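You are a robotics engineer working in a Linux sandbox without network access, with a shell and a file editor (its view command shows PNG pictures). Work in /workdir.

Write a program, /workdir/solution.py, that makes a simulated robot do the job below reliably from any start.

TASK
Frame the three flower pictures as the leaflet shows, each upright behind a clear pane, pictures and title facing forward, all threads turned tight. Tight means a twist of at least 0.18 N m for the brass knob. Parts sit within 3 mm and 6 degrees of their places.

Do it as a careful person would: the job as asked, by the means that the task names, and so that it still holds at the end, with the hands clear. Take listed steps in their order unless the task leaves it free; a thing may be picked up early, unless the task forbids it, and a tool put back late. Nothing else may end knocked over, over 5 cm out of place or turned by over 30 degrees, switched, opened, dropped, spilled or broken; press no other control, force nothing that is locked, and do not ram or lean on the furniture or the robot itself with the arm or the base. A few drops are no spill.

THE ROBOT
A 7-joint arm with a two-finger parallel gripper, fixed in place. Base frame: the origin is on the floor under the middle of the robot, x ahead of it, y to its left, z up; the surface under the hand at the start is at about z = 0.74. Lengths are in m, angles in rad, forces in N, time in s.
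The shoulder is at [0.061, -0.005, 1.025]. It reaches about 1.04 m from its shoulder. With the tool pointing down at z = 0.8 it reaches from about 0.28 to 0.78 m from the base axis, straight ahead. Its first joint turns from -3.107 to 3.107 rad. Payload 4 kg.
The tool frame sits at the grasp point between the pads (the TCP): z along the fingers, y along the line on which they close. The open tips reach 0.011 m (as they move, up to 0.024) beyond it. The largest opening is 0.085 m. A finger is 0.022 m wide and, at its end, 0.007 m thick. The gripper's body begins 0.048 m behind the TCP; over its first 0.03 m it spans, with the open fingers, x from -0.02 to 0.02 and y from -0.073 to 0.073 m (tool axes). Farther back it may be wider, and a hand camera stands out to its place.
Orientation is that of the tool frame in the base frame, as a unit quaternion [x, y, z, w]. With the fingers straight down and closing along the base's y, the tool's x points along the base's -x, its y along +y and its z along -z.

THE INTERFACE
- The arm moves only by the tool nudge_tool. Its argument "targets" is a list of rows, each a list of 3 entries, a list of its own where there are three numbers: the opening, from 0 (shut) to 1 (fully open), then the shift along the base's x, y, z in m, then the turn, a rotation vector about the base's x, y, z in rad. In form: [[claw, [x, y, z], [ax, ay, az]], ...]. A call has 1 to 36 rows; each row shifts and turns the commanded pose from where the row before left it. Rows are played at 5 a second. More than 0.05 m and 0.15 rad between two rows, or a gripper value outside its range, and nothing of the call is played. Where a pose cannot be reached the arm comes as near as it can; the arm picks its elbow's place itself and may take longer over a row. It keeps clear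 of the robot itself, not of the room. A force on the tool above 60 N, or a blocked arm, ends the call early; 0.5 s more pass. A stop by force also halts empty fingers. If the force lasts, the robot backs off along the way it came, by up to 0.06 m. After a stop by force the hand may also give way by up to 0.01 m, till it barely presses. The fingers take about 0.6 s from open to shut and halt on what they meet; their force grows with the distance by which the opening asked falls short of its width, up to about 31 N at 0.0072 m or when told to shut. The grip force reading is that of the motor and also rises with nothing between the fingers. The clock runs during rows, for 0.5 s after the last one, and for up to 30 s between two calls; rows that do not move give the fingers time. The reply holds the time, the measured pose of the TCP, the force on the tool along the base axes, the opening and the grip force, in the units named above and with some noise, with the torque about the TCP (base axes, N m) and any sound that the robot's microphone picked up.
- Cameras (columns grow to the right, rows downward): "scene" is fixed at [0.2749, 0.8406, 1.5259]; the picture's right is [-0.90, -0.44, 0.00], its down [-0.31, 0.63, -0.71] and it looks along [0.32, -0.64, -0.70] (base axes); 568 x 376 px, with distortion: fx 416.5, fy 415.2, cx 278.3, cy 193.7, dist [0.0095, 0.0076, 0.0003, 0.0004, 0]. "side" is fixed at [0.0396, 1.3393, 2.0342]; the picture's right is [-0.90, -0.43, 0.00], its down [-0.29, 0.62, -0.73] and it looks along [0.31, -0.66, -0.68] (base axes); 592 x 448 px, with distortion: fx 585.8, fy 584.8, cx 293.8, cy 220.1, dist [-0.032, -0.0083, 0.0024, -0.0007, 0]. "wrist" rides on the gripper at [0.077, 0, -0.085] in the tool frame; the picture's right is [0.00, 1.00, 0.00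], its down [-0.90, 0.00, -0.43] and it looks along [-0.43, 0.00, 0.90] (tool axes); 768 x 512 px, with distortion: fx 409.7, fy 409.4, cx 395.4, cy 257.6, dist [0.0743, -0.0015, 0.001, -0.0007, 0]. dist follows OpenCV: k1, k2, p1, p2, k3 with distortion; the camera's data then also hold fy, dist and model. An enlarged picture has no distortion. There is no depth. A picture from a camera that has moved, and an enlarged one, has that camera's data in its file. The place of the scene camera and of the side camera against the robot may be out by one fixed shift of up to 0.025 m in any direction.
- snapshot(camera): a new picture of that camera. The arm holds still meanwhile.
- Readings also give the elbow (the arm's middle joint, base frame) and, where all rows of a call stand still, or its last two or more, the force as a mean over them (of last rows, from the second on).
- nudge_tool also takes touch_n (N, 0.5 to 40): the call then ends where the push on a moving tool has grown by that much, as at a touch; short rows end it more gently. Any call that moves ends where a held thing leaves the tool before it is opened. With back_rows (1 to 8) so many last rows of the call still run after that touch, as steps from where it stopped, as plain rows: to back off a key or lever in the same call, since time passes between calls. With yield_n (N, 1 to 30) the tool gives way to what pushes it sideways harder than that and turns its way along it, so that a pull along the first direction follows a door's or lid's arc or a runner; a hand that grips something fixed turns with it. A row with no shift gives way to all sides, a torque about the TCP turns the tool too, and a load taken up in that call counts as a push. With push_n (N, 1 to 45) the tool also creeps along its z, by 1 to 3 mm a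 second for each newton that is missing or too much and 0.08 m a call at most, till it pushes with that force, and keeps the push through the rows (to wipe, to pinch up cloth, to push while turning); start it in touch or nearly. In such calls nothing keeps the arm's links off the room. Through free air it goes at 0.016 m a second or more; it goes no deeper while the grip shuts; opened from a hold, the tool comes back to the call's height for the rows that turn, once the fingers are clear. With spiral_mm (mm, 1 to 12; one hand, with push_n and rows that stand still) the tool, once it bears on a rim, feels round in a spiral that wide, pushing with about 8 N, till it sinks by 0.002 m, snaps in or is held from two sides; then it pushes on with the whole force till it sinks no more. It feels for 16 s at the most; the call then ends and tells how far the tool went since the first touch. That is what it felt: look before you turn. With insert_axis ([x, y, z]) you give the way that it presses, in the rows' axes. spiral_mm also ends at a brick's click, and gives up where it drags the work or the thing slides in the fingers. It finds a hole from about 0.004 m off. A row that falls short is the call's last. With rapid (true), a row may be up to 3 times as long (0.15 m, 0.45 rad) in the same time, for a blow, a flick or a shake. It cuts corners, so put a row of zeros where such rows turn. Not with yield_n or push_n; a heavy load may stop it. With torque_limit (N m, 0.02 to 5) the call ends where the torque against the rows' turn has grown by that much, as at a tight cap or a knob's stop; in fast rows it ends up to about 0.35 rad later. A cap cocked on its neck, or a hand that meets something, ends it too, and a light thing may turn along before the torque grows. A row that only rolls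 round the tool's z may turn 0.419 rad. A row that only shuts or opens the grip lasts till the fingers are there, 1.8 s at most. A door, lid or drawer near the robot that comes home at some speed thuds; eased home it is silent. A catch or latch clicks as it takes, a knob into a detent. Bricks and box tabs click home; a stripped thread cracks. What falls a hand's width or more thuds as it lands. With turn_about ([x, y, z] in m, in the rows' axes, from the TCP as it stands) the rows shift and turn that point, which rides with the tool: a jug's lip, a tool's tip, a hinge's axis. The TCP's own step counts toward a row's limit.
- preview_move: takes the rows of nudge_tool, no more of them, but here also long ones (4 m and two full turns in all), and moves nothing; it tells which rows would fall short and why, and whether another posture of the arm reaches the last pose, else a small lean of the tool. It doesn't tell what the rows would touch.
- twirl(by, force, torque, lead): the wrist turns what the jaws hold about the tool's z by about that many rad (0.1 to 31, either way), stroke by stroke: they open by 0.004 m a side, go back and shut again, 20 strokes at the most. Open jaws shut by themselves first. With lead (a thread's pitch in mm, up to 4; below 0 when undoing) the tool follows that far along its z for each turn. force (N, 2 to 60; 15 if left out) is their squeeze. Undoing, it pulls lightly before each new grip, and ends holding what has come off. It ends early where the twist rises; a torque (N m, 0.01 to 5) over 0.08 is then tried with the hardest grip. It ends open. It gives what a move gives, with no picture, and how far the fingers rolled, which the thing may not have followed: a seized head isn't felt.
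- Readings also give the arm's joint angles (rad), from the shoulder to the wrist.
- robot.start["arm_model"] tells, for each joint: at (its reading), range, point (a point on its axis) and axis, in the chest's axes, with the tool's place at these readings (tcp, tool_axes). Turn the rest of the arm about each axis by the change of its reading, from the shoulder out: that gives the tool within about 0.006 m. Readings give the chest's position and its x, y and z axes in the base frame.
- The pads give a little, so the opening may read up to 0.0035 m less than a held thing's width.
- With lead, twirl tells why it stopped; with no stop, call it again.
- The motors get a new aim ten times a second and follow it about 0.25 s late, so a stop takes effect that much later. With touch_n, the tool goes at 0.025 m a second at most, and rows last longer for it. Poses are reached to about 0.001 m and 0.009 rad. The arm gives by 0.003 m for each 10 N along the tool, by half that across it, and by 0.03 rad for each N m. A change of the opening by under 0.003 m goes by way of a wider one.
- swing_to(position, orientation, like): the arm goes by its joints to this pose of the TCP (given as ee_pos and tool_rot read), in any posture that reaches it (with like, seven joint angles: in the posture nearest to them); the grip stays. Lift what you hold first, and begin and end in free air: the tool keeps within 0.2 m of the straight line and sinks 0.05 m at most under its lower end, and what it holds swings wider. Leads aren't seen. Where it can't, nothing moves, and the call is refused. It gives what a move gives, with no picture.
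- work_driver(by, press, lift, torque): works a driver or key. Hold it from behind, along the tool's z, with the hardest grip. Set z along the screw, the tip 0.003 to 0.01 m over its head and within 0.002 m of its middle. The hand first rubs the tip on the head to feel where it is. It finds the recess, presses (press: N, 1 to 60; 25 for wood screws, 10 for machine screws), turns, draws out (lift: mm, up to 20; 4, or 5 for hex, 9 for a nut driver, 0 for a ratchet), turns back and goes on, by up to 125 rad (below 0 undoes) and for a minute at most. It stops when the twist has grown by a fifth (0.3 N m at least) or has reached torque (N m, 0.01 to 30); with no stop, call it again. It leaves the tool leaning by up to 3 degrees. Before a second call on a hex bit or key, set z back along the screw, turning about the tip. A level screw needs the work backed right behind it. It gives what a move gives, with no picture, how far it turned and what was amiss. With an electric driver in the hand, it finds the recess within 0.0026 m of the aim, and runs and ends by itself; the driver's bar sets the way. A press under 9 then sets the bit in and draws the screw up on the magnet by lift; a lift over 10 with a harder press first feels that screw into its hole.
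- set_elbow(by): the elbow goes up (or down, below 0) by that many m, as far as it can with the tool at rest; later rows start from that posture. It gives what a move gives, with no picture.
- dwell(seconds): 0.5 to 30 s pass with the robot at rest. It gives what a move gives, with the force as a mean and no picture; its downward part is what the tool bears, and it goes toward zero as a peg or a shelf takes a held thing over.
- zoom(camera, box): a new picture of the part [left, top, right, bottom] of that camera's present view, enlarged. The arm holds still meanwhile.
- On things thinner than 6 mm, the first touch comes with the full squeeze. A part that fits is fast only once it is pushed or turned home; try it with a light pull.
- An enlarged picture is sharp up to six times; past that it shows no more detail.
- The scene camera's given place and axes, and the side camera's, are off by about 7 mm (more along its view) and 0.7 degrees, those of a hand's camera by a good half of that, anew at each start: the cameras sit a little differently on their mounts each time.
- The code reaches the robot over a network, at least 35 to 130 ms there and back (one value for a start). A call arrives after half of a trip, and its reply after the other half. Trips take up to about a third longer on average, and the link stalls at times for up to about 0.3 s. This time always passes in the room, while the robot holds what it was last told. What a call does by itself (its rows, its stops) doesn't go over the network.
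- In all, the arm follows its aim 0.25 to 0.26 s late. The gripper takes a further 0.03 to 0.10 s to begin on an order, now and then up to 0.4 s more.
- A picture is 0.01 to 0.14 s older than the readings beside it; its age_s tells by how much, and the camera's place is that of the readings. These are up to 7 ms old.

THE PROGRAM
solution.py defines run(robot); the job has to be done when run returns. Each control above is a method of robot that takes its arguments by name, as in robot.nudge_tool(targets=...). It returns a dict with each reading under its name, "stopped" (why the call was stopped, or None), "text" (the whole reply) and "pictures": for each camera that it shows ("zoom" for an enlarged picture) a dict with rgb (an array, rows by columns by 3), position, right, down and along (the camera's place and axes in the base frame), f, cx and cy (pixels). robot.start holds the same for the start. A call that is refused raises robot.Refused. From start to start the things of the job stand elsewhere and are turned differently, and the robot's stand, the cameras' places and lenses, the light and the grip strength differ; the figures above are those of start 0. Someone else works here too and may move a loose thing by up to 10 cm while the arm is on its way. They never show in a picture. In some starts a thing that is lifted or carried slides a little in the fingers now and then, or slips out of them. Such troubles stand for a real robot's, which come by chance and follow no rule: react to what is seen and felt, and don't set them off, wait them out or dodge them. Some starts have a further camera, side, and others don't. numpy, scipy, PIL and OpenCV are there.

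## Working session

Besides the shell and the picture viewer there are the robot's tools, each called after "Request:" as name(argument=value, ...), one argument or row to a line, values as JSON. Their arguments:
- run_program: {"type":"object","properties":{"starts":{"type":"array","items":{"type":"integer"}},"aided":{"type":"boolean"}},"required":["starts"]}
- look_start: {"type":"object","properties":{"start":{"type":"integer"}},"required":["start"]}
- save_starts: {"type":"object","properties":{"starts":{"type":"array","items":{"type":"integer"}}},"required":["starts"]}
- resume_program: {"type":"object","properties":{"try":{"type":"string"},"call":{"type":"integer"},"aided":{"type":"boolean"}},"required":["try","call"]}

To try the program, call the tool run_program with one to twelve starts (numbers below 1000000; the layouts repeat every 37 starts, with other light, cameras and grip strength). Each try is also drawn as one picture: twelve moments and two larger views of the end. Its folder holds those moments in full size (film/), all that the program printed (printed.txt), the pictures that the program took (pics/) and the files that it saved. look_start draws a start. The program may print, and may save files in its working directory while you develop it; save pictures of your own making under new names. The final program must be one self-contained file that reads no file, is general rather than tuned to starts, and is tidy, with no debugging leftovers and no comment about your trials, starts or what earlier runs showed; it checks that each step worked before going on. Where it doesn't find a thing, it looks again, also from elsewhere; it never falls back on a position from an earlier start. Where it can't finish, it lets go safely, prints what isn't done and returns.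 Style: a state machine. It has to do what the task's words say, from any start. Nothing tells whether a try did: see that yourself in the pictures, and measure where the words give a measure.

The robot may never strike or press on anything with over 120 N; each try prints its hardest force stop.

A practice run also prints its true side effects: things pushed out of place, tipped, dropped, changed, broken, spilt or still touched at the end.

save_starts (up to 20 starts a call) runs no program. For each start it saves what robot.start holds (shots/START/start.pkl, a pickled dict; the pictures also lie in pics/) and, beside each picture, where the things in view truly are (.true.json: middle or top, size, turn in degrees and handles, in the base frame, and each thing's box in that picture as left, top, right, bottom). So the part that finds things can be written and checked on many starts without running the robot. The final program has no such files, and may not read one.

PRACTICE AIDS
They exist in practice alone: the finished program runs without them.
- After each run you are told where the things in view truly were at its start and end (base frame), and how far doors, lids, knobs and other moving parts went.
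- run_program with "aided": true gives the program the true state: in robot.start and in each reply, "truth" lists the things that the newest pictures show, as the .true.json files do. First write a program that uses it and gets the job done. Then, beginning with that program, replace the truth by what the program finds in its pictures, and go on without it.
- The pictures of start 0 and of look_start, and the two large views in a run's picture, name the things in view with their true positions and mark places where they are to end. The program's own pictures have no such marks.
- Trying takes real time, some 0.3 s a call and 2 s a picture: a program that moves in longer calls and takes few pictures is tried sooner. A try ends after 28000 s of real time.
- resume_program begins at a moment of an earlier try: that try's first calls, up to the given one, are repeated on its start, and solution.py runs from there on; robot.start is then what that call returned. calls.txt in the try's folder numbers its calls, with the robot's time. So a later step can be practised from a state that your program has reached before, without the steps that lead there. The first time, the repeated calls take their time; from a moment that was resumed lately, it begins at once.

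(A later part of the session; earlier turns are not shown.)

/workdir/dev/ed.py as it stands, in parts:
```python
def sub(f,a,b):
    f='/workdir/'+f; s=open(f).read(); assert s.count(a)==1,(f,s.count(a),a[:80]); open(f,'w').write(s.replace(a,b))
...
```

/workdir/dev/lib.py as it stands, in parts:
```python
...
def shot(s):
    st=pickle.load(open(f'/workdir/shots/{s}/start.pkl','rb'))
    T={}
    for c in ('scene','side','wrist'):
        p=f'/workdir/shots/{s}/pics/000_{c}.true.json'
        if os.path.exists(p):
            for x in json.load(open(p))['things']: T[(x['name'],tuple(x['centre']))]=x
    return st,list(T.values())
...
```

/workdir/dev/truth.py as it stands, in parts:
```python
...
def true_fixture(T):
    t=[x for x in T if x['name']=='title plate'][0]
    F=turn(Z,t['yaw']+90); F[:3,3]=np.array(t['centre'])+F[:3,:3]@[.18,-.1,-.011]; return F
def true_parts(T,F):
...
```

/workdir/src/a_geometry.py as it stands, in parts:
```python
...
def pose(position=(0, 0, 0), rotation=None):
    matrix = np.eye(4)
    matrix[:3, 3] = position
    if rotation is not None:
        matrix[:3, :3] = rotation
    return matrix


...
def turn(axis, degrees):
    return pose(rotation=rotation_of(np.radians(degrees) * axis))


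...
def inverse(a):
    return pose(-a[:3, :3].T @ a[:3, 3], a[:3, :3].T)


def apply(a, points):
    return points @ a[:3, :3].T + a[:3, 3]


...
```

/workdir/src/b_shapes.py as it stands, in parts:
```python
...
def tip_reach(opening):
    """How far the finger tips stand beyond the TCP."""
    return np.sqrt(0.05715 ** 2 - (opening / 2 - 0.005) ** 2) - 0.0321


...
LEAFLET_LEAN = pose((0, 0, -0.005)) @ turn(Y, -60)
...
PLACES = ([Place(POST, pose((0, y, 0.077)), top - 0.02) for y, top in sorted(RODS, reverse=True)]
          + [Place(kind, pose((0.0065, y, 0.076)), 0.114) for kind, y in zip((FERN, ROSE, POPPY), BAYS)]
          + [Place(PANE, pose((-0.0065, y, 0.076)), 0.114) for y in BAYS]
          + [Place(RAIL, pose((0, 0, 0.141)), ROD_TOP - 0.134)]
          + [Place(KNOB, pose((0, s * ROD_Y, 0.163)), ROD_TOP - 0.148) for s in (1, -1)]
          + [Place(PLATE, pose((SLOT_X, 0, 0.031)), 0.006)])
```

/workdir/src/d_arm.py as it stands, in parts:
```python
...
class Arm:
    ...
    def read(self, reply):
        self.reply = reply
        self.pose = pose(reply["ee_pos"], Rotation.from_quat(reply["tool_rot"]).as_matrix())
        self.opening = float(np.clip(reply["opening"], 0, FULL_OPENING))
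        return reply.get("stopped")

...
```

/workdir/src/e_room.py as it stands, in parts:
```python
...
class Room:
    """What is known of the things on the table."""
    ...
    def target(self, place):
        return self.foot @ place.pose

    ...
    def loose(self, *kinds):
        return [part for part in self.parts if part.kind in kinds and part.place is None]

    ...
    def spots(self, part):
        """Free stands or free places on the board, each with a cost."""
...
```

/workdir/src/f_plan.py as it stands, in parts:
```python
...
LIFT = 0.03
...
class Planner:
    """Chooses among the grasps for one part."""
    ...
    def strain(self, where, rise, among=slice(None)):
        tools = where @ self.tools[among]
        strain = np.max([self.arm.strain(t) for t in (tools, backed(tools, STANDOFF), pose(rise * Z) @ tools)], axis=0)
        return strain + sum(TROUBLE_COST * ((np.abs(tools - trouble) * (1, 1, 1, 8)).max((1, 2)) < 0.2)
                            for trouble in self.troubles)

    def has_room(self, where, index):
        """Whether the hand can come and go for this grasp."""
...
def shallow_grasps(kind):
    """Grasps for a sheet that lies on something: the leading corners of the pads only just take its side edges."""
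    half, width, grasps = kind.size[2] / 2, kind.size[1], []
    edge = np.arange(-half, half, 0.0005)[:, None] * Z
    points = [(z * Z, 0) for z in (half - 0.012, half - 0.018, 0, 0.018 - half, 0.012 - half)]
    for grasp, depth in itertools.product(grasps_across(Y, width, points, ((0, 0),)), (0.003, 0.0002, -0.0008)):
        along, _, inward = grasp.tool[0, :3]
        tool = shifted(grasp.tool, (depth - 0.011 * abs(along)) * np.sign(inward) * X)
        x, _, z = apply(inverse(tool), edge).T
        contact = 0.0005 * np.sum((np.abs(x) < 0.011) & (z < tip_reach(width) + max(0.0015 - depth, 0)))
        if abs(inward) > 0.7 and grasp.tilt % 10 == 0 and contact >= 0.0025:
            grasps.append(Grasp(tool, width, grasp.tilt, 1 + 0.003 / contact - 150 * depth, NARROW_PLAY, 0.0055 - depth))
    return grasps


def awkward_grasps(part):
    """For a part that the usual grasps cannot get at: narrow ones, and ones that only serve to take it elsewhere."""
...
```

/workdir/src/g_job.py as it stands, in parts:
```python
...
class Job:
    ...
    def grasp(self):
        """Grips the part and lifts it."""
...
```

```bash
cd /workdir && cat src/d_arm.py
```

```text
# ---------------------------------------------------------------------------------- the arm

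FORWARD = np.diag([1.0, -1.0, -1.0])    # fingers down, the camera on the side away from the robot

JOINT_AXES = np.array([Z, Y, -Z, Y, -Z, Y, -Z])
FULL_RANGE = np.array([3.0, 2.15, 3.0, 2.53, 3.0, 2.04, 3.05])
EASY_RANGE = np.array([2.2, 1.5, 1.4, 2.53, 2.4, 2.04, 3.0])
ALOFT_RANGE = np.array([(-1.3, 0.25, 0, 1.25, -2.4, -1.2, -2.6), (1.3, 0.25, 0, 1.25, 2.4, 1.2, 2.6)])


class Setback(Exception):
    """A step that did not work; the job looks again and tries anew."""


def berth(body, obstacles, *ends):
    """The gap to keep on a way between these poses."""
    gap = min(0.02, 0.7 * body.at(ends).gap(obstacles))
    return min(gap, 1.5 * gap - 0.0005)


class Arm:
    def __init__(self, robot):
        self.robot = robot
        self.read(robot.start)
        self.claw = self.opening
        self.mount = np.zeros(6)
        self.offsets = []
        self.last_view = None
        self.wary = False           # set once the arm has met something where it expected free air
        model, chest = robot.start["arm_model"], np.array(robot.start["chest position"])
        shoulder, elbow, wrist = (np.array(model["point"][i]) for i in (1, 3, 5))
        self.shoulder = chest + np.array([*model["point"][0][:2], shoulder[2]])
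        self.upper_arm, self.forearm = np.linalg.norm(elbow - shoulder), np.linalg.norm(wrist - elbow)
        self.hand_length = np.linalg.norm(model["tcp"] - wrist)
        self.lengths = (0, self.upper_arm, 0, self.forearm, 0, self.hand_length, 0)

    def read(self, reply):
        self.reply = reply
        self.pose = pose(reply["ee_pos"], Rotation.from_quat(reply["tool_rot"]).as_matrix())
        self.opening = float(np.clip(reply["opening"], 0, FULL_OPENING))
        return reply.get("stopped")

    def look(self):
        """A picture of the wrist camera, placed in the frame of the arm's own readings."""
        picture = self.robot.snapshot(camera="wrist")["pictures"]["wrist"]
        view = View(picture, self.mount, self.opening)
        self.offsets.append(self.pose[:3, 3] - view.tool[:3, 3])
        view.given = shifted(view.given, np.median(self.offsets, axis=0))
        self.last_view = view
        return view

    # The arm's joints and reach, to about a centimetre.

    @property
    def joints(self):
        return np.array(self.reply["joint angles"])

    def links(self, joints):
        """The poses of the seven links' far ends, the last being the tool's."""
        poses = [pose(self.shoulder)]
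        for by, axis, length in zip(joints + (0, 0, 0, 0, 0, 0, np.pi), JOINT_AXES, self.lengths):
            poses.append(poses[-1] @ twist(np.r_[0, 0, 0, by * axis]) @ pose(length * Z))
        return np.array(poses[1:])

    def postures(self, tool):
        """The two sets of joint angles that reach a pose with the elbow on top, the less wound one first."""
        wrist = tool[:3, 3] - self.hand_length * tool[:3, 2] - self.shoulder
        elbow = np.arccos(np.clip((wrist @ wrist - self.upper_arm ** 2 - self.forearm ** 2)
                                  / (2 * self.upper_arm * self.forearm), -1, 1))
        lean = np.arctan2(np.hypot(*wrist[:2]), wrist[2]) \
            - np.arctan2(self.forearm * np.sin(elbow), self.upper_arm + self.forearm * np.cos(elbow))
        joints = np.array([np.arctan2(wrist[1], wrist[0]), lean, 0, elbow, 0, 0, 0])
        rest = self.links(joints)[3, :3, :3].T @ tool[:3, :3]
        joints[4:] = -np.arctan2(rest[1, 2], rest[0, 2]), np.arccos(np.clip(rest[2, 2], -1, 1)), -np.arctan2(-rest[2, 1], rest[2, 0])
        flipped = np.r_[joints[:4], joints[4:] * (1, -1, 1) - np.pi * np.sign(joints[4:]) * (1, 0, 1)]
        return sorted((joints, flipped), key=lambda option: np.max(np.abs(option[4:]) / EASY_RANGE[4:]))

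    def winding(self, poses):
        """How far each joint would be wound in following these poses; the arm takes the least motion for each step."""
        joints, most = self.joints, np.zeros(7)
        for before, after in itertools.pairwise([self.pose, *poses]):
            step = np.r_[after[:3, 3] - before[:3, 3], turn_between(before, after)]
            count = int(np.linalg.norm(step * (5, 5, 5, 1, 1, 1)) / 0.08) + 1
            for _ in range(count):
                links = self.links(joints)
                axes = np.einsum("nij,nj->ni", links[:, :3, :3], JOINT_AXES)
                levers = links[-1, :3, 3] - np.vstack([self.shoulder, links[:-1, :3, 3]])
                joints = joints + np.linalg.lstsq(np.c_[np.cross(axes, levers), axes].T, step / count, rcond=None)[0]
            most = np.maximum(most, np.abs(joints))
        return most

    def strain(self, tools):
        """For an array of poses: about 0 where they are easy, more near the arm's limits, endless beyond them."""
        wrist = tools[..., :3, 3] - self.hand_length * tools[..., :3, 2] - self.shoulder
        span, radius = np.linalg.norm(wrist, axis=-1), np.linalg.norm(wrist[..., :2], axis=-1)
        cosine = (span ** 2 + self.forearm ** 2 - self.upper_arm ** 2) / (2 * span * self.forearm)
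        slope = (np.arctan2(wrist[..., 2], radius) - np.arccos(np.clip(cosine, -1, 1)))[..., None]
        outward = unit(wrist * (1, 1, 0))
        forearm = outward * np.cos(slope) + Z * np.sin(slope)
        bend = np.arccos(np.clip(np.sum(forearm * tools[..., :3, 2], -1), -1, 1))
        roll = np.arccos(np.clip(np.sum(tools[..., :3, 0] * unit(outward + Z), -1), -1, 1))
        longest = self.upper_arm + self.forearm
        margin = np.min([(span - 0.262) / 0.05, (longest - 0.012 - span) / 0.03, (radius - 0.22) / 0.05,
                         (1.92 - bend) / 0.3], axis=0)
        return np.where(margin > 0, np.clip(1 - margin, 0, 1) + 0.8 * np.clip(roll - 1.5, 0, None), np.inf)

    # Moves.

    def rows(self, poses, step=0.045, swing=0.14):
        rows, before = [], self.pose
        for after in poses:
            shift, spin = after[:3, 3] - before[:3, 3], turn_between(before, after)
            count = int(max(1, np.ceil(np.linalg.norm(shift) / step), np.ceil(np.linalg.norm(spin) / swing)))
            rows += [self.row(shift / count, spin / count)] * count
            before = after
        return rows

    def row(self, shift=(0, 0, 0), spin=(0, 0, 0)):
        return [float(np.clip(self.claw / FULL_OPENING, 0, 1)), [float(v) for v in shift], [float(v) for v in spin]]

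    def play(self, rows, **options):
        """Gives why the rows ended early, or None."""
        for first in range(0, len(rows), 36):
            stopped = self.read(self.robot.nudge_tool(targets=rows[first:first + 36], **options))
            if stopped:
                return stopped
        return None

    def can_follow(self, poses):
        picked = np.unique(np.linspace(0, len(poses) - 1, 36).round().astype(int))
        rows = self.rows([poses[i] for i in picked], step=4, swing=4)
        try:
            return "fall short" not in self.robot.preview_move(targets=rows)["text"]
        except self.robot.Refused:
            return False

    def go(self, poses, step=0.045):
        """Through free air, along straight lines, as far as the arm gets."""
        stopped = self.play(self.rows(poses, step) + [self.row()], **(dict(touch_n=15) if self.wary else {}))
        if stopped:
            self.wary |= "left the tool" not in stopped
            raise Setback(f"the arm was {stopped}")

    def move(self, *poses, step=0.045):
        self.go(poses, step)
        self.expect(poses[-1])

    def expect(self, tool):
        if distance(self.pose, tool) > 0.008 or angle(self.pose, tool) > 0.06:
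            raise Setback("the arm fell short")

    def aimed(self, tool, point):
        """The pose that puts a point of the tool frame where tool would; turns within the joints' play are left out."""
        if angle(self.pose, tool) > 0.012:
            return tool
        return shifted(self.pose, apply(tool, point) - apply(self.pose, point))

    def feel(self, tool, force, step=0.005, point=np.zeros(3)):
        """Goes slowly to a pose, and tells whether it met something on the way."""
        met = bool(self.play(self.rows([self.aimed(tool, point)], step), touch_n=force))
        if not met:
            self.expect(tool)
        return met

    def close_in(self, tool, back, stops, point=np.zeros(3)):
        """Feels towards tool from the direction back and aims anew at each stop, so that no joint has to reverse."""
        return any(self.feel(shifted(tool, stop * back), 6, point=point) for stop in stops)

    def grip(self, opening):
        self.claw = opening
        self.play([self.row()] * 2)

    def roll(self, by, step=0.4, shift=np.zeros(3), **options):
        """Turns the tool about its own z; gives why that ended early, or None."""
        count = int(np.ceil(abs(by) / step))
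        return self.play([self.row(shift / count, self.pose[:3, 2] * by / count)] * count, **options)

    @property
    def wrist_angle(self):
        return self.joints[6]

    def swing(self, goal):
        """Goes by the joints to these angles, in as few stages as the arm accepts, or as far as it does."""
        for stages in (1, 2, 4):
            try:
                for joints in np.linspace(self.joints, goal, stages + 1)[1:]:
                    tool = self.links(joints)[-1]
                    if self.read(self.robot.swing_to(position=tool[:3, 3].tolist(), like=joints.tolist(),
                                                     orientation=Rotation.from_matrix(tool[:3, :3]).as_quat().tolist())):
                        raise Setback("the arm was stopped while it swung round")
                return
            except self.robot.Refused:
                continue

    def rise(self, obstacles=NO_BOXES, load=NO_BOXES):
        """Raises the whole arm about the shoulder, till the hand and its load can swing above everything."""
        body, height = self.body(load), 0.06 + np.linalg.norm(load.corners(), axis=2).max(initial=0)
        for lift in (0, 0.04, 0.08, 0.12):
            start = shifted(self.pose, lift * Z - self.shoulder)
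            out = start[:3, 3]
            degrees = np.degrees(np.arcsin(min(0.9, height / np.linalg.norm(out))) - np.arcsin(unit(out)[2]))
            poses = [shifted(self.pose, up * Z) for up in np.arange(0.02, lift + 0.01, 0.02)]
            poses += [shifted(turn(unit(np.cross(out, Z)), by) @ start, self.shoulder) for by in np.arange(2, degrees + 2, 2)]
            if not poses:
                return
            if body.at(poses).clear_of(obstacles, berth(body, obstacles, self.pose)):
                self.go(poses[1::2] or poses)
                break
        if self.pose[2, 3] < self.shoulder[2] + height - 0.05:
            raise Setback("the arm cannot rise")

    def body(self, load):
        return hand(max(self.claw, self.opening)) + load

    def way(self, goal, joints, body, obstacles):
        """A low free way to goal along which the joints would turn evenly to these angles, as poses, or None."""
        start, margin = self.joints, berth(body, obstacles, self.pose, goal)
        errors = [np.r_[end[:3, 3] - tool[:3, 3], turn_between(tool, end)]
                  for end, tool in ((self.pose, self.links(start)[-1]), (goal, self.links(joints)[-1]))]
        for rise, pull in sorted(itertools.product((0, 0.03, 0.06, 0.1, 0.15, 0.22), (0, 0.06, -0.06, 0.14)),
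                                 key=lambda bend: bend[0] + abs(bend[1])):
            count = int(np.max(np.abs(joints - start) * (18, 16, 8, 16, 8, 10, 8)) + 50 * rise) + 2
            poses = []
            for s in np.linspace(0, 1, 2 * count + 1)[1:]:
                along = s * s * (3 - 2 * s) if rise else s
                tool, error = self.links(start + along * (joints - start))[-1], errors[0] + along * (errors[1] - errors[0])
                bend = 4 * s * (1 - s) * (rise * Z - pull * unit((tool[:3, 3] - self.shoulder) * (1, 1, 0)))
                poses.append(pose(tool[:3, 3] + error[:3] + bend, rotation_of(error[3:]) @ tool[:3, :3]))
            if np.isfinite(self.strain(np.array(poses))).all() and body.at(poses).clear_of(obstacles, margin):
                return poses[1::2]
        return None

    def travel(self, goal, obstacles, load=NO_BOXES, then=()):
        """Goes to goal round the obstacles, in a posture from which the poses in then can be followed."""
        postures = self.postures(goal)
        for fresh in (None, *postures, np.zeros(7)):
            if fresh is not None:
                self.rise(obstacles, load)
                self.swing(np.clip(fresh, *ALOFT_RANGE))
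                postures = sorted(postures, key=lambda joints: np.abs(joints - self.joints).sum())
            for joints in postures:
                way = self.way(goal, joints, self.body(load), obstacles)
                if way and np.all(self.winding([*way, *then]) < (EASY_RANGE if fresh is None else FULL_RANGE)) \
                        and self.can_follow([*way, *then]):
                    return self.move(*way)
        raise Setback("there is no way for the arm")
```

```bash
cd /workdir && cat src/c_vision.py; cat dev/run2.py; cat dev/harness.py; cat t43.py
```

```text
# ---------------------------------------------------------------------------------- pictures

class View:
    """A picture with its camera. Views of one camera share the array with its mounting error."""

    def __init__(self, picture, mount, opening=None):
        self.rgb = np.asarray(picture["rgb"])
        self.log = cv2.GaussianBlur(np.log(self.rgb.astype(np.float32) + 12), (0, 0), 0.7)
        self.layers = [self.log]    # an edge counts where it shows in each of them
        self.given = pose(picture["position"], np.column_stack([picture[k] for k in ("right", "down", "along")]))
        self.focal = np.array([picture["f"], picture.get("fy", picture["f"])])
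        self.centre = np.array([picture["cx"], picture["cy"]])
        self.dist = picture.get("dist", np.zeros(5))
        self.size = np.array(self.rgb.shape[1::-1])
        self.mount = mount
        self.opening = opening      # of the fingers in a picture of the wrist camera

    @property
    def tool(self):
        return self.given @ inverse(CAMERA)

    @property
    def hand(self):
        return NO_BOXES if self.opening is None else hand(self.opening, 0.002).grown(0.0003).at(self.tool)

    @property
    def pose(self):
        return self.given @ twist(self.mount)

    @property
    def eye(self):
        return self.pose[:3, 3]

    def edge_map(self):
        return EdgeMap(self)

    def pixels(self, local):
        """Where points given in the camera's frame show."""
        x, y = np.clip(local[:, :2] / np.maximum(local[:, 2:], 1e-3), -2, 2).T
        k1, k2, p1, p2, k3 = self.dist
        r = x * x + y * y
        scale = 1 + r * (k1 + r * (k2 + r * k3))
        return self.centre + self.focal * np.column_stack([x * scale + 2 * p1 * x * y + p2 * (r + 2 * x * x),
                                                           y * scale + 2 * p2 * x * y + p1 * (r + 2 * y * y)])

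    def project(self, points):
        return self.pixels(apply(inverse(self.pose), points))

    def rays(self, pixels):
        """The directions in which these pixels look."""
        local = np.c_[(pixels - self.centre) / self.focal, np.ones(len(pixels))]
        for _ in range(5):
            local[:, :2] += (pixels - self.pixels(local)) / self.focal
        return local @ self.pose[:3, :3].T

    def inside(self, pixels, border=4):
        return np.all((pixels > border) & (pixels < self.size - 1 - border), axis=1)

    def moved_to(self, tool):
        """The wrist camera's view from another pose of the tool, for telling what it would show."""
        view = copy.copy(self)
        view.given = tool @ CAMERA
        return view

    def joined(self, other):
        """The view with only those edges that the other has at the same pixels, as of a thing that rides with the camera."""
        view = copy.copy(self)
        view.layers = self.layers + other.layers
        return view

    def sees(self, points, boxes=NO_BOXES):
        seen = self.inside(self.project(points)) & ((points - self.eye) @ self.pose[:3, 2] > 0.02)
        seen[seen] = ~boxes.hide(self.eye, points[seen])
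        return seen

    def cover(self, boxes):
        """The mask of the pixels that the boxes cover."""
        mask = np.zeros(self.rgb.shape[:2], np.uint8)
        local = apply(inverse(self.pose), boxes.corners())
        pixels = self.pixels(local[local[..., 2].min(1) > 0.005].reshape(-1, 3))
        for corners in np.round(pixels).astype(np.int32).reshape(-1, 8, 2):
            cv2.fillConvexPoly(mask, cv2.convexHull(corners), 1)
        return mask

    def sample(self, image, pixels):
        grid = pixels.astype(np.float32)
        return cv2.remap(image, grid[..., 0], grid[..., 1], cv2.INTER_LINEAR, borderMode=cv2.BORDER_REPLICATE)

    def edges_near(self, pixels, normals, reach):
        """For each pixel, how far along its normal the best edge lies, and how strong it is."""
        steps = np.arange(-np.ceil(reach) - 1, np.ceil(reach) + 1.1, 0.5)
        across = pixels[:, None] + steps[:, None] * normals[:, None]
        along = (normals[:, ::-1] * (1, -1))[:, None]
        profile = np.array([sum(self.sample(layer, across + k * along) for k in range(-2, 3)) / 5 for layer in self.layers])
        slope = profile[:, :, 2:] - profile[:, :, :-2]
        grey = slope.mean(3, keepdims=True)
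        strength = np.linalg.norm(grey + 2 * (slope - grey), axis=3).min(0)
        before, here, after = strength[:, :-2], strength[:, 1:-1], strength[:, 2:]
        merit = ((here > before) & (here >= after)) * here * np.exp(-(steps[2:-2] / reach) ** 2)
        best = (np.arange(len(pixels)), merit.argmax(1))
        before, here, after = before[best], here[best], after[best]
        offset = steps[2:-2][best[1]] + 0.25 * (before - after) / np.minimum(before - 2 * here + after, -1e-6)
        return offset, here * (merit[best] > 0)


DIRECTIONS = 12     # of edges in a picture that are told apart
UNSEEN = 0.3        # the support for an edge where a view does not show it


def stroke(direction, half):
    """A small picture of a straight line through its middle."""
    image, reach = np.zeros((2 * half + 1,) * 2, np.uint8), half * np.array([np.cos(direction), np.sin(direction)])
    return cv2.line(image, *(np.round(half + s * reach).astype(int) for s in (-1, 1)), 1)


class EdgeMap:
    """The straight edges of one view, for a quick and rough test of many poses."""

    def __init__(self, view):
        self.view, covered = view, view.cover(view.hand.grown(0.002)) > 0
        image, strengths, crests = 2 * view.log - view.log.mean(2, keepdims=True), [], []
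        rightward, downward = (cv2.Sobel(image, -1, dx, 1 - dx, scale=1 / 8) for dx in (1, 0))
        for direction in np.arange(DIRECTIONS) * np.pi / DIRECTIONS:
            along = np.float32(stroke(direction, 4))
            slope = cv2.filter2D(cv2.addWeighted(downward, np.cos(direction), rightward, -np.sin(direction), 0), -1, along / along.sum())
            strengths.append(cv2.sqrt(cv2.transform(slope * slope, np.ones((1, 3)))))
            crests.append(strengths[-1] >= cv2.dilate(strengths[-1], stroke(direction + np.pi / 2, 2)))
        strengths = np.array(strengths)
        strengths = np.clip(strengths / 0.04 - 0.2, 0, 1) * (crests & (strengths > 0.9 * strengths.max(0)))
        self.maps = np.array([cv2.blur(cv2.dilate(layer, np.ones((5, 5))), (3, 3)) for layer in strengths])
        self.maps[:, covered] = self.maps[:, [0, -1]] = self.maps[:, :, [0, -1]] = UNSEEN
        finder = cv2.createLineSegmentDetector()
        found = [finder.detect(np.uint8(np.clip(128 + 200 * (tint - np.median(tint)), 0, 255)))[0]
                 for tint in np.moveaxis(view.log @ TINTS[:, :2] * (0.6, 1), 2, 0)]
        ends = np.vstack([np.empty((0, 2, 2))] + [pieces.reshape(-1, 2, 2) for pieces in found if pieces is not None])
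        column, row = np.clip(ends.mean(1), 0, view.size - 1).astype(int).T
        self.pieces = ends[(np.linalg.norm(ends[:, 1] - ends[:, 0], axis=1) > 25) & ~covered[row, column]]

    def support(self, starts, stops):
        """From 0 to 1 for each straight line in space: how much of it lies on edges."""
        a, b = self.view.project(starts), self.view.project(stops)
        direction = np.round(np.arctan2(*(b - a).T[::-1]) * DIRECTIONS / np.pi).astype(int) % DIRECTIONS
        column, row = np.clip(a + np.linspace(0.08, 0.92, 8)[:, None, None] * (b - a) + 0.5, 0, self.view.size - 1).astype(int).T
        return self.maps[direction[:, None], row, column].mean(1)


def edges_in_space(maps, levels, lengths, wanted):
    """Where between these levels the other views place each view's straight pieces: (support, start, stop), the best first."""
    found = []
    for edge_map in maps:
        eye, others = edge_map.view.eye, [other for other in maps if other is not edge_map]
        for rays in edge_map.view.rays(edge_map.pieces.reshape(-1, 2)).reshape(-1, 2, 3):
            starts, stops = eye + rays[:, None] * ((levels - eye[2]) / np.minimum(rays[:, 2:], -0.05))[..., None]
            spans = np.linalg.norm(starts[:, None] - stops, axis=2)
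            i, j = np.nonzero((spans > lengths[0]) & (spans < lengths[1]) & wanted(starts)[:, None] & wanted(stops))
            if len(i):
                support = sum(other.support(starts[i], stops[j]) for other in others) / len(others)
                found.append((support.max(), starts[i[support.argmax()]], stops[j[support.argmax()]]))
    return sorted(found, key=lambda edge: -edge[0])


def sheets_along(size, start, stop):
    """The poses, finely spaced, of a sheet of this size that has the line from start to stop on one of its edges."""
    along, length, poses = unit(stop - start), np.linalg.norm(stop - start), []
    level, rolls = unit(np.cross(Z + 0.01 * X, along)), np.radians(np.arange(0, 360, 3))[:, None]
    inward = np.cos(rolls) * level + np.sin(rolls) * np.cross(along, level)
    for side, other in ((1, 2), (2, 1)):
        sheets = np.tile(np.eye(4), (len(rolls), 1, 1))
        sheets[:, :3, side], sheets[:, :3, other], sheets[:, :3, 3] = along, inward, (start + stop + size[other] * inward) / 2
        sheets[:, :3, 0] = np.cross(sheets[:, :3, 1], sheets[:, :3, 2])
        slack = (size[side] - length) / 2 + 0.003
        poses += [pose(slide * along) @ sheets for slide in np.arange(-slack, slack + 0.002, 0.004)]
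    return np.vstack(poses)


def sheet_corners(size, poses):
    return poses[:, None, :3, 3] + np.einsum("nij,kj->nki", poses[:, :3, :3], size / 2 * ((0, 1, 1), (0, 1, -1), (0, -1, -1), (0, -1, 1)))


def sheet_support(maps, size, poses):
    """From 0 to 1 for each pose of a sheet: how well all its four edges show."""
    corners = sheet_corners(size, poses)
    lines = corners.reshape(-1, 3), np.roll(corners, 1, axis=1).reshape(-1, 3)
    return np.sqrt(sum(edge_map.support(*lines) for edge_map in maps) / len(maps)).reshape(-1, 4).mean(1) ** 2


def visible_outline(view, outline, where, boxes):
    """The outline's points that the view shows, with their normals in the picture and their size of a pixel."""
    points, tangents = apply(where, outline[:, :3]), outline[:, 3:6] @ where[:3, :3].T
    side = np.cross(tangents, unit(points - view.eye))
    points = points + outline[:, 6:] * unit(side)
    seen = view.sees(points, boxes) & (np.linalg.norm(side, axis=1) > 0.12)
    points, tangents = points[seen], tangents[seen]
    pixels = view.project(points)
    normals = unit(view.project(points + 1e-4 * tangents) - pixels)[:, ::-1] * (1, -1)
    return points, pixels, normals, (points - view.eye) @ view.pose[:3, 2] / view.focal[0]


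def fit_outline(shape, start, views, spread, reaches, others=NO_BOXES, frame=None, mount_spread=0.0):
    """Moves a shape till its outline lies on the edges in the views.

    spread: how far it may be from start, as three shifts and three turns in frame (its own if
    left out). reaches: how far edges are looked for, in m, round by round. With mount_spread the
    mounting error of the views' camera is fitted too. Gives the pose and the share of the visible
    outline that lies on an edge, for that one of the shape's axes along which it is least.
    """
    frame = start if frame is None else frame
    mount = views[0].mount
    scale = np.r_[spread, np.broadcast_to(mount_spread, 6)]
    state, first_mount, share = np.zeros(12), mount.copy(), 0.0

    def placed():
        return frame @ twist(state[:6] * scale[:6]) @ inverse(frame) @ start

    for reach in reaches:
        where = placed()
        boxes = others + shape.solid.grown(-0.0004).at(where)
        rows, misses, limits, found, holds = [], [], [], [], []
        sights = [(view, shape.outline, where, boxes + view.hand, 1) for view in views]
        if np.any(mount_spread):
            sights += [(view, finger_outline(view.opening), view.tool, NO_BOXES, 0)
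                       for view in views if view.opening and view.opening > 0.02]
        for view, outline, at, blockers, moving in sights:
            points, pixels, normals, size = visible_outline(view, outline, at, blockers)
            if len(points) < 4:
                continue
            offset, strength = view.edges_near(pixels, normals, max(2.0, reach / np.median(size)))
            slope = np.column_stack([np.sum((view.project(points + 1e-5 * axis) - pixels) * normals, 1)
                                     for axis in (X, Y, Z)]) * size[:, None] / 1e-5
            row = []
            for origin, sign in ((frame, moving), (view.pose, -1)):
                row += [sign * slope @ origin[:3, :3], sign * np.cross(points - origin[:3, 3], slope) @ origin[:3, :3]]
            rows.append(np.hstack(row) * scale)
            misses.append(offset * size)
            limits.append(np.maximum(size, 0.0005))
            found.append(strength > 0.035)
            holds.append(moving * (slope @ where[:3, :3]) ** 2)
        if not rows:
            return where, 0.0
        rows, misses, limits, found, holds = map(np.concatenate, (rows, misses, limits, found, holds))
        step = np.zeros(12)
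        for softness in np.geomspace(reach, reach / 4, 6):
            left = misses - rows @ step
            weight = found / (1 + (left / np.maximum(softness, 0.4 * limits)) ** 2) ** 2 / (2 * limits) ** 2
            step = np.linalg.solve(rows.T @ (rows * weight[:, None]) + np.eye(12), rows.T @ (weight * misses) - state)
        state += step
        mount[:] = first_mount + state[6:] * scale[6:]
        on_edge = found & (np.abs(misses - rows @ step) < 1.2 * limits)
        share = float(np.min((on_edge @ holds + 4 * on_edge.mean()) / (holds.sum(0) + 4)))
    return placed(), share


def best_share(shape, where, views, others):
    """The share of the outline that lies on edges, in the best of the views that show most of the shape."""
    points = apply(where, shape.outline[:, :3])
    return max((fit_outline(shape, where, [view], [0.0005] * 3 + [0] * 3, [0.001], others)[1]
                for view in views if view.sees(points, view.hand).mean() > 0.8), default=0.0)


TINTS = np.array([[1 / 3, 1, 1], [1 / 3, 0, -2], [1 / 3, -1, 1]], np.float32)   # log RGB to light, warmth, purple


def plane(frame, height, middle, reach, cell):
    """A grid of points on a level plane: rows run along the frame's x and columns along its y."""
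    xs, ys = (m + cell * np.arange(-round(r / cell), round(r / cell) + 1) for m, r in zip(middle, reach))
    return apply(frame, np.stack(np.broadcast_arrays(xs[:, None], ys, height), -1))


def tints_at(view, points, blockers=NO_BOXES):
    """The tints that a view shows at a grid of points, and where it shows them."""
    pixels = view.project(points.reshape(-1, 3))
    seen = view.inside(pixels).reshape(points.shape[:-1])
    pixels = pixels.reshape(*points.shape[:-1], 2)
    seen &= view.sample(view.cover(view.hand.grown(0.002) + blockers), pixels) == 0
    return view.sample(view.log, pixels) @ TINTS, seen & ((points - view.eye) @ view.pose[:3, 2] > 0)


LOUD=0
def true_report(job):
    T=SPY.start.get('truth')
    if not T: return
    F=true_fixture(T); r=job.room; note('board err',off(F,r.board)); tp=true_parts(T,F)
    for p in r.parts:
        q=min((q for q in tp if q.kind is p.kind),key=lambda q:distance(q.pose,p.pose),default=None)
        if q is None or distance(q.pose,p.pose)>.002: note('   ERR',p.kind.name,q and ((p.pose[:3,3]-q.pose[:3,3])@F[:3,:3]*1e3).round(1))
def run(robot):
    global SPY
    SPY = Spy(robot); job = Job(SPY); saved = {}; state = job.locate; first = True; t0=time.time()
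    if globals().get('ONLY'): keep=[PLACES[i] for i in ONLY]
    try:
        while state:
            name = state.__name__
            if SPY.t > globals().get('LIMIT', 1700): note('TIME LIMIT'); break
            if name == 'choose' and first:
                first = False; true_report(job)
                if globals().get('SURVEY_ONLY'): break
                if globals().get('ONLY'):
                    Room.missing=(lambda all_: lambda s: Counter(p.kind for p in all_) - Counter(p.kind for p in s.parts))(list(PLACES)); PLACES[:] = keep
            views, job.views, lv, job.arm.last_view = job.views, [], job.arm.last_view, None
            saved[SPY.n] = (name, dumps(job.__dict__)); job.views, job.arm.last_view = views, lv
            if name not in ('screw','grasp','insert','align','release','verify','approach'): note('==', name, f'real {time.time()-t0:.0f}')
            try: state = state()
            except (Setback, robot.Refused) as e:
                note('SETBACK in', name, e)
                if job.held is not None or name in ('grasp',): SPY.snapshot(camera='scene')
                state = job.after(e)
    except Exception:
        print(traceback.format_exc())
    job.views = []; job.arm.last_view = None
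    saved[SPY.n] = ('end', dumps(job.__dict__))
    pickle.dump(dict(saved=saved, log=SPY.log), open('dev.pkl', 'wb'))
# ---- dev harness (not part of the final program)
import pickle, io, time, traceback
np.set_printoptions(precision=3, suppress=True, linewidth=220)
def off(a, b, frame=None):
    f = a if frame is None else frame
    c = inverse(f) @ b @ inverse(a) @ f
    if frame is not None and distance(frame, a) > 0.13: c[:3, 3] = (b[:3, 3] - a[:3, 3]) @ f[:3, :3]
    return "[" + " ".join(f"{v:.1f}" for v in c[:3, 3] * 1e3) + " | " + " ".join(f"{v:.0f}" for v in turn_between(pose(), c) * 1e3) + "]"
SPY = None; QUIET = 0
def note(*a):
    print(f"#{SPY.n} t{SPY.t:.0f}" if SPY else "", *[f"{v:.3f}" if isinstance(v, float) else str(v).replace("\n", " | ") for v in a], file=SPY.file if SPY else None, flush=True) if not QUIET else 0
class Spy:
    def __init__(s, robot, n=0):
        s.r, s.n, s.t, s.log, s.Refused, s.start, s.truth = robot, n, 0, [], robot.Refused, robot.start, robot.start.get('truth')
        s.file = open('notes.txt', 'w')
    def __getattr__(s, name):
        def call(**kw):
            s.n += 1
            try: r = getattr(s.r, name)(**kw)
            except s.Refused as e:
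                note('REFUSED', name, str(e)[:150]); s.n -= 1; raise
            s.t = r.get('time', s.t)
            if r.get('pictures') and r.get('truth'): s.truth = r['truth']
            s.log.append((s.n, name, kw, {k: v for k, v in r.items() if k != 'pictures'}))
            if name == 'preview_move' and 'fall short' in r['text']: note('PREVIEW', r['text'][:200])
            for l in r['text'].split('\n'):
                if any(w in l for w in ('sound', 'heard', 'crack', 'click', 'thud', 'microphone')): note('SOUND', l)
            if name == 'set_elbow': note('ELBOW', r['elbow'], r['joint angles'], r['ee_pos'], r['text'][:100])
            return r
        return call
NAMED = {'POST': POST, 'PANE': PANE, 'PLATE': PLATE, 'RAIL': RAIL, 'KNOB': KNOB, **{f'PIC{i}': p for i, p in enumerate((FERN, ROSE, POPPY))}, **{f'PL{i}': p for i, p in enumerate(PLACES)}}
def dumps(x):
    f = io.BytesIO(); p = pickle.Pickler(f)
    def pid(o):
        if isinstance(o, Spy): return 'robot'
        if isinstance(o, type) and o.__name__ in globals() and globals()[o.__name__] is o and o.__module__ == Job.__module__: return 'class ' + o.__name__
        return next((k for k, v in NAMED.items() if v is o), None)
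    p.persistent_id = pid; p.dump(x); return f.getvalue()
def loads(b, robot=None):
    u = pickle.Unpickler(io.BytesIO(b))
    u.persistent_load = lambda k: robot if k == 'robot' else globals()[k[6:]] if k.startswith('class ') else NAMED[k]
    return u.load()
exec(open('dev/lib.py').read())
QUIET=1
class R:
    def __init__(s,st): s.start=st
rng=np.random.default_rng(int(os.environ.get('SEED',0)))
for s in map(int,sys.argv[1:]):
    st,T=shot(s); F=true_fixture(T); arm=Arm(R(st))
    for idx in (4,5,6,7,9,13,13):
        room=Room(F,pose((.22,0,0))@LEAFLET_LEAN); room.parts=true_parts(T,F); place=PLACES[idx]; kind=place.kind
        for pl in PLACES[:idx]:
            p=room.loose(pl.kind)[0]; p.pose=room.target(pl); p.place=pl
        part=room.loose(kind)[0]
        if kind is PANE: room.parts=[p for p in room.parts if p is part or p.kind is not PANE or p.place]; 
        for _ in range(999):
            y=rng.uniform(-.1,.42) if idx<7 else rng.uniform(-.4,.1) if idx<10 else rng.uniform(-.1,.2)
            x=rng.uniform(-.3,.1); lie=kind.lies[rng.integers(2)]
            w=F@shifted(turn(Z,rng.uniform(0,360))@lie,(x,y,.0015 if x>-.23 else -.0105))
            if kind.solid.at(w).gap(room.obstacles(part)[2:])>0 and kind.solid.at(w).gap(GROUND.at(F))>-.0005: break
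        part.pose=true=w; down=lie[2,0]>0; out=[]; t0=time.time()
        if down and kind is not PANE: part.unread=True; part.pose=w@(pose(),turn(X,180))[rng.integers(2)]
        for step in range(7):
            t=next_transfer(arm,room,place,[])
            if t is None: out.append('NONE'); break
            what='PLACE' if t.place else 'stand' if abs(t.target[2,2])>.5 else 'flat'
            zg=(t.grasp.tool@np.r_[0,0,tip_reach(t.grasp.width),1])[2]*1e3
            out.append(f"{what}(t{t.grasp.tilt} z{zg:.0f} {'s' if t.grasp.press else ''} c{t.cost:.1f})")
            if t.place: break
            true=t.target@inverse(part.pose@t.alike)@true; part.pose=t.target
            if part.unread:
                fr=-true[:3,0]
                if fr[2]>.5 or fr@F[:3,0]<-.5: part.unread=False; part.pose=true; out.append('read'+('^' if true[2,2]>-.5 else 'v'))
                elif abs(true[2,2])>.5: part.pose=true if true[2,2]>0 else true@turn(X,180)
        print(s,kind.name[:5],'down' if down else 'up  ',f'({x:.2f},{y:.2f}) {time.time()-t0:.0f}s',' '.join(out),flush=True)
```

```bash
cd /workdir && cat dev/lib.py; cat dev/truth.py; cat build.py; cat dev/ed.py; ls; cat t39.py
```

```text
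import glob,sys,json,os,pickle,time
for f in sorted(glob.glob('/workdir/src/*.py')): exec(compile(open(f).read(),f,'exec'))
np.set_printoptions(precision=3,suppress=True,linewidth=200)
def shot(s):
    st=pickle.load(open(f'/workdir/shots/{s}/start.pkl','rb'))
    T={}
    for c in ('scene','side','wrist'):
        p=f'/workdir/shots/{s}/pics/000_{c}.true.json'
        if os.path.exists(p):
            for x in json.load(open(p))['things']: T[(x['name'],tuple(x['centre']))]=x
    return st,list(T.values())
exec(open('/workdir/dev/truth.py').read())
exec(open('/workdir/dev/harness.py').read())
def runlog(run):
    d=pickle.load(open(f'/workdir/runs/{run}/dev.pkl','rb')); return d
def tool_of(r): return pose(r['ee_pos'],Rotation.from_quat(r['tool_rot']).as_matrix())
def runviews(run,mount,cam='wrist'):
    """call number -> View"""
    d=runlog(run); fs=sorted((f for f in glob.glob(f'/workdir/runs/{run}/pics/*_{cam}.json') if not os.path.basename(f).startswith('000')),key=lambda f:int(os.path.basename(f).split('_')[0]))
    calls=[c for c in d['log'] if (c[1]=='snapshot' and c[2]['camera']==cam) or (cam=='zoom' and c[1]=='zoom')]; out={}
    for f,c in zip(fs[len(fs)-len(calls):],calls):
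        j=json.load(open(f)); j['rgb']=cv2.imread(f[:-4]+'png')[...,::-1].copy(); r=[x[3] for x in d['log'] if x[0]<c[0] and 'ee_pos' in x[3]][-1]; t=tool_of(r)
        out[c[0]]=View(j,mount,float(np.clip(r['opening'],0,.085))); out[c[0]].ee=t; out[c[0]].reply=r; out[c[0]].truth=c[3].get('truth')
    if cam=='wrist':
        b=np.median([v.ee[:3,3]-(v.given@inverse(CAMERA))[:3,3] for v in out.values()],axis=0)
        for v in out.values(): v.given=shifted(v.given,b)
    return out
def state(run,n):
    s=runlog(run)['saved']; k=max(k for k in s if k<=n); return loads(s[k][1])
def draw(v,sh,F,sc=1,others=NO_BOXES,im=None,col=(0,255,0)):
    if im is None: im=cv2.resize(v.rgb,None,fx=sc,fy=sc,interpolation=cv2.INTER_CUBIC)
    for u in visible_outline(v,sh.outline,F,others+v.hand+sh.solid.grown(-.0004).at(F))[1]: cv2.circle(im,tuple(np.round(((u+.5)*sc-.5)*16).astype(int)),14,col,-1,cv2.LINE_AA,4)
    return im
def save(im,f='/workdir/pics/m.png'): cv2.imwrite(f,np.ascontiguousarray(im[...,::-1]))
def grid(ims,cols):
    ims=list(ims)+[np.zeros_like(ims[0])]*(-len(ims)%cols); return np.vstack([np.hstack(ims[i:i+cols]) for i in range(0,len(ims),cols)])

def cviews(s,mount):
    S=pickle.load(open(f'/workdir/dev/C{s}.pkl','rb')); vs=[View(S[k],mount,0.0) for k in 'abcdef']
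    o=np.median([S[k]['p']-v.tool[:3,3] for k,v in zip('abcdef',vs)],axis=0)
    vs.append(View(S['start']['wrist'],mount,.085))
    for v in vs: v.given=shifted(v.given,o)
    return pose(S['O'],S['Y']),S['truth'],vs

def endstate(run):
    s=runlog(run)['saved']; return loads(s[max(s)][1])
def survey_set(run):
    S=endstate(run); V=runviews(run,S['arm'].mount); T=shot(int(run.split('start')[1]))[1]; r=S['room']
    return S,r,list(V.values()),true_parts(T,r.board)
LOUD=0
KINDS={'grooved post':POST,'fern picture':FERN,'rose picture':ROSE,'poppy picture':POPPY,'acrylic pane':PANE,'top rail':RAIL,'brass knob':KNOB,'title plate':PLATE}
def true_fixture(T):
    t=[x for x in T if x['name']=='title plate'][0]
    F=turn(Z,t['yaw']+90); F[:3,3]=np.array(t['centre'])+F[:3,:3]@[.18,-.1,-.011]; return F
def true_parts(T,F):
    out=[]
    for t in T:
        if t['name'] not in KINDS: continue
        k=KINDS[t['name']]; R=turn(Z,t['yaw']+90)
        if t['tilt']:
            s=1
            if k is RAIL: s=np.sign(apply(inverse(F),np.array(t['centre']))[0])*np.sign(R[:3,0]@F[:3,0])
            R=R@turn(Y,s*t['tilt'])
        out.append(Part(k,pose(t['centre'],R[:3,:3])))
    return out
import glob,sys
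s=''.join(open(f).read() for f in sorted(glob.glob('/workdir/src/*.py')))
for a in sys.argv[1:]:
    s+='\n'+(open(a).read() if a.endswith('.py') else a)+'\n'
open('/workdir/solution.py','w').write(s.rstrip()+'\n')
def sub(f,a,b):
    f='/workdir/'+f; s=open(f).read(); assert s.count(a)==1,(f,s.count(a),a[:80]); open(f,'w').write(s.replace(a,b))
def between(f,a,b,new):
    f='/workdir/'+f; s=open(f).read(); assert s.count(a)==1,(f,s.count(a),a); i=s.index(a); j=s.index(b,i+1) if b else len(s); open(f,'w').write(s[:i]+new+s[j:])
build.py
dev
old
pics
runs
shots
solution.py
src
start0
t1.py
t10.py
t11.py
t12.py
t13.py
t14.py
t15.py
t16.py
t17.py
t18.py
t19.py
t2.py
t20.py
t21.py
t22.py
t23.py
t24.py
t25.py
t26.py
t27.py
t28.py
t29.py
t3.py
t30.py
t31.py
t32.py
t33.py
t34.py
t35.py
t36.py
t37.py
t38.py
t39.py
t4.py
t40.py
t41.py
t42.py
t43.py
t5.py
t6.py
t7.py
t8.py
t9.py
exec(open('dev/lib.py').read())
ims=[]; LOUD=1
for run,n,nm,kind in (('019_start6',220,'fern',FERN),('019_start7',257,'poppy',POPPY)):
    S=endstate(run); V=runviews(run,S['arm'].mount); r=S['room']; vs=[]
    for k,v in V.items():
        t=[x for x in v.truth if nm in x['name']]
        if k>n and t:
            c=np.array(t[0]['centre']); u=v.project(c[None])[0]
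            if v.inside(u[None],40)[0] and v.sees(c[None],v.hand)[0] and len(vs)<4: vs.append(v)
    t0=time.time(); [v.edge_map for v in vs]; print('maps',time.time()-t0)
    t0=time.time(); fits=r.find_fallen(kind,vs,c+(.05,.05,0)); print(run,'true',apply(inverse(r.board),c),time.time()-t0)
    for v in vs:
        im=draw(v,kind,fits[0][0],1,r.blockers()); u=v.project(c[None])[0]
        x0,y0=np.clip(u[0]-190,0,768-380).astype(int),np.clip(u[1]-150,0,512-300).astype(int); ims.append(im[y0:y0+300,x0:x0+380])
save(grid(ims,4))
```

```bash
cd /workdir && python - <<'E'
exec(open('/workdir/dev/ed.py').read())
sub('src/f_plan.py','abs(inward) > 0.7 and','abs(inward) > 0.6 and')
E
(timeout 550 python t43.py 0 1 3 > /tmp/a.txt 2>&1 &) ; timeout 550 python t43.py 8 10 19 > /tmp/b.txt 2>&1; sleep 20; cat /tmp/a.txt /tmp/b.txt
```

```text
0 fern  down (0.10,0.10) 9s flat(t-60 z-38 s c14.2) stand(t-120 z-44 s c9.5) stand(t50 z47  c7.5) stand(t50 z47  c7.5) stand(t50 z47  c7.5) stand(t50 z47  c7.5) stand(t50 z47  c7.5)
0 rose  down (-0.15,0.39) 10s stand(t110 z-38 s c9.8) stand(t20 z44  c7.5) stand(t20 z44  c7.5) stand(t20 z44  c7.5) stand(t20 z44  c7.5) stand(t20 z44  c7.5) stand(t20 z44  c7.5)
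0 poppy up   (-0.19,0.38) 5s PLACE(t60 z44 s c3.1)
0 pane down (-0.13,-0.23) 8s stand(t90 z0 s c3.0) PLACE(t60 z48  c0.4)
0 pane down (-0.20,-0.27) 8s PLACE(t60 z44 s c2.2)
0 title up   (-0.13,-0.01) 1s PLACE(t50 z1 s c3.6)
0 title down (-0.15,0.19) 0s NONE
1 fern  up   (-0.15,-0.07) 11s flat(t-90 z0 s c6.7) PLACE(t60 z44 s c2.4)
1 rose  up   (0.01,0.41) 2s NONE
1 poppy down (0.07,0.40) 15s stand(t-60 z44 s c10.1) stand(t15 z44  c1.7) readv flat(t-90 z0 s c7.1) stand(t90 z44 s c3.4) PLACE(t15 z44  c0.6)
1 pane up   (-0.30,-0.11) 9s PLACE(t60 z44 s c2.2)
1 pane up   (-0.22,-0.06) 5s stand(t95 z52  c3.3) PLACE(t20 z44  c0.6)
1 title up   (0.08,0.08) 3s flat(t-90 z0 s c7.7) PLACE(t50 z1 s c3.6)
1 title up   (-0.23,0.12) 1s PLACE(t50 z1 s c3.6)
3 fern  down (0.10,0.07) 0s NONE
3 rose  down (-0.30,0.19) 10s stand(t90 z0 s c8.6) stand(t20 z44  c7.5) stand(t20 z44  c7.5) stand(t20 z44  c7.5) stand(t20 z44  c7.5) stand(t20 z44  c7.5) stand(t20 z44  c7.5)
3 poppy down (-0.30,-0.05) 10s stand(t-90 z0 s c8.6) stand(t20 z44  c7.5) stand(t20 z44  c7.5) stand(t20 z44  c7.5) stand(t20 z44  c7.5) stand(t20 z44  c7.5) stand(t20 z44  c7.5)
3 pane up   (0.09,-0.11) 4s NONE
3 pane up   (-0.21,-0.14) 9s PLACE(t60 z44 s c2.2)
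3 title down (-0.09,0.12) 1s NONE
3 title down (-0.11,0.15) 6s flat(t-90 z0 s c13.1) flat(t-90 z0 s c13.1) flat(t-90 z0 s c13.1) flat(t-90 z0 s c13.1) flat(t-90 z0 s c13.1) flat(t-90 z0 s c13.1) flat(t-90 z0 s c13.1)
8 fern  down (0.10,0.10) 10s flat(t-90 z44 s c13.1) stand(t-120 z-44 s c9.5) stand(t40 z46  c7.5) stand(t40 z46  c7.5) stand(t40 z46  c7.5) stand(t40 z46  c7.5) stand(t40 z46  c7.5)
8 rose  down (-0.15,0.39) 10s stand(t100 z-38 s c9.5) stand(t5 z44  c1.8) readv flat(t-90 z-44 s c6.4) PLACE(t60 z44 s c2.3)
8 poppy up   (-0.19,0.38) 3s stand(t80 z44 s c3.9) PLACE(t15 z44  c0.6)
8 pane up   (-0.29,-0.09) 7s stand(t-100 z0 s c3.2) PLACE(t60 z48  c0.4)
8 pane down (-0.13,-0.23) 6s stand(t90 z0 s c3.2) PLACE(t25 z45  c0.6)
8 title down (-0.20,-0.02) 7s flat(t-90 z0 s c13.1) flat(t-90 z0 s c13.1) flat(t-90 z0 s c13.1) flat(t-90 z0 s c13.1) flat(t-90 z0 s c13.1) flat(t-90 z0 s c13.1) flat(t-90 z0 s c13.1)
8 title up   (-0.18,-0.06) 3s flat(t-90 z0 s c6.8) PLACE(t50 z1 s c2.6)
10 fern  up   (-0.15,0.40) 11s flat(t-90 z38 s c6.7) PLACE(t60 z44 s c2.5)
10 rose  up   (0.01,0.41) 2s NONE
10 poppy down (0.10,0.08) 15s stand(t-90 z0 s c8.6) stand(t15 z44  c1.8) readv flat(t-90 z-38 s c7.1) stand(t90 z44 s c3.2) PLACE(t15 z44  c0.6)
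10 pane up   (-0.30,-0.11) 9s PLACE(t60 z44 s c2.2)
10 pane up   (-0.22,-0.06) 5s stand(t95 z52  c2.8) PLACE(t25 z45  c0.6)
10 title up   (0.08,0.08) 3s flat(t-90 z0 s c7.5) PLACE(t50 z1 s c3.4)
10 title up   (-0.23,0.12) 1s PLACE(t50 z1 s c3.4)
19 fern  down (0.10,0.07) 10s stand(t-120 z-44 s c9.9) stand(t55 z47  c7.5) stand(t55 z47  c7.5) stand(t55 z47  c7.5) stand(t55 z47  c7.5) stand(t55 z47  c7.5) stand(t55 z47  c7.5)
19 rose  up   (0.07,0.42) 4s stand(t-50 z44 s c4.9) PLACE(t60 z48  c0.2)
19 poppy up   (-0.30,-0.05) 3s PLACE(t60 z44 s c2.9)
19 pane down (-0.21,-0.26) 6s PLACE(t60 z44 s c2.2)
19 pane up   (-0.22,-0.38) 5s PLACE(t60 z44 s c1.9)
19 title down (-0.22,0.08) 5s flat(t90 z-7 s c13.2) flat(t90 z0 s c13.1) flat(t90 z0 s c13.1) flat(t90 z0 s c13.1) flat(t90 z0 s c13.1) flat(t90 z0 s c13.1) flat(t90 z0 s c13.1)
19 title down (-0.16,-0.02) 6s flat(t-90 z0 s c13.1) flat(t-90 z0 s c13.1) flat(t-90 z0 s c13.1) flat(t-90 z0 s c13.1) flat(t-90 z0 s c13.1) flat(t-90 z0 s c13.1) flat(t-90 z0 s c13.1)
```

```bash
cd /workdir && python - <<'E'
exec(open('/workdir/dev/ed.py').read())
sub('src/f_plan.py','(z < tip_reach(width) + max(0.0015 - depth, 0)))','(z < tip_reach(width) + max(0.0015 - depth, 0) / abs(inward)))')
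sub('src/f_plan.py','''        along, _, inward = grasp.tool[0, :3]
        tool =''','''        along, _, inward = grasp.tool[0, :3]
        if abs(inward) < 0.6 or grasp.tilt % 10:
            continue
        tool =''')
sub('src/f_plan.py','if abs(inward) > 0.6 and grasp.tilt % 10 == 0 and contact >= 0.0025:','if contact >= 0.0025:')
E
cat > t44.py <<'E'
exec(open('dev/lib.py').read())
class R:
    def __init__(s,st): s.start=st
st,T=shot(0); F=true_fixture(T); arm=Arm(R(st))
room=Room(F,pose((.22,0,0))@LEAFLET_LEAN); room.parts=true_parts(T,F); place=PLACES[4]; kind=place.kind
for pl in PLACES[:4]:
    p=room.loose(pl.kind)[0]; p.pose=room.target(pl); p.place=pl
part=room.loose(kind)[0]; part.pose=part.pose@turn(Z,180); part.unread=True
P=Planner(arm,room,part,[],awkward_grasps(part))
strains=P.strain(part.pose,LIFT); firsts=np.array([i for i in np.flatnonzero(np.isfinite(strains)) if P.has_room(part.pose,i)])
print(len(firsts),sorted(set(P.grasps[i].tilt for i in firsts)))
for spot,extra in room.spots(part)[-4:]:
    s=P.strain(spot,LIFT,firsts); ok=[(P.grasps[i].tilt,round(float(strains[i]+x),1)) for i,x in zip(firsts,s) if np.isfinite(x) and P.has_room(spot,i)]
    print(apply(inverse(F),spot[:3,3]),(inverse(F)@spot).diagonal(),sorted(set(ok)))
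E
python t44.py
```

```text
116 [-65, -60, -55, -50, -45, -40, -35, 35, 40, 45, 50, 55, 60, 65]
[-0.07   0.34   0.056] [1. 1. 1. 1.] []
[-0.07   0.34   0.056] [-1. -1.  1.  1.] [(-65, 1.5), (-60, 1.5), (-55, 1.5), (-50, 1.4), (-45, 1.5), (-45, 1.6), (-40, 1.5), (-40, 1.6), (-40, 1.8), (-40, 1.9), (-40, 2.0), (-40, 2.3), (-40, 2.4), (-35, 3.1), (-35, 3.2), (35, 1.8), (35, 1.9), (40, 0.2), (40, 0.4), (40, 0.5), (40, 0.6), (40, 0.9), (40, 1.0), (45, 0.1), (45, 0.2), (50, 0.0), (55, 0.0), (60, 0.0), (65, 0.0)]
[-0.07   0.34   0.056] [-1.  1. -1.  1.] []
[-0.07   0.34   0.056] [ 1. -1. -1.  1.] []
```

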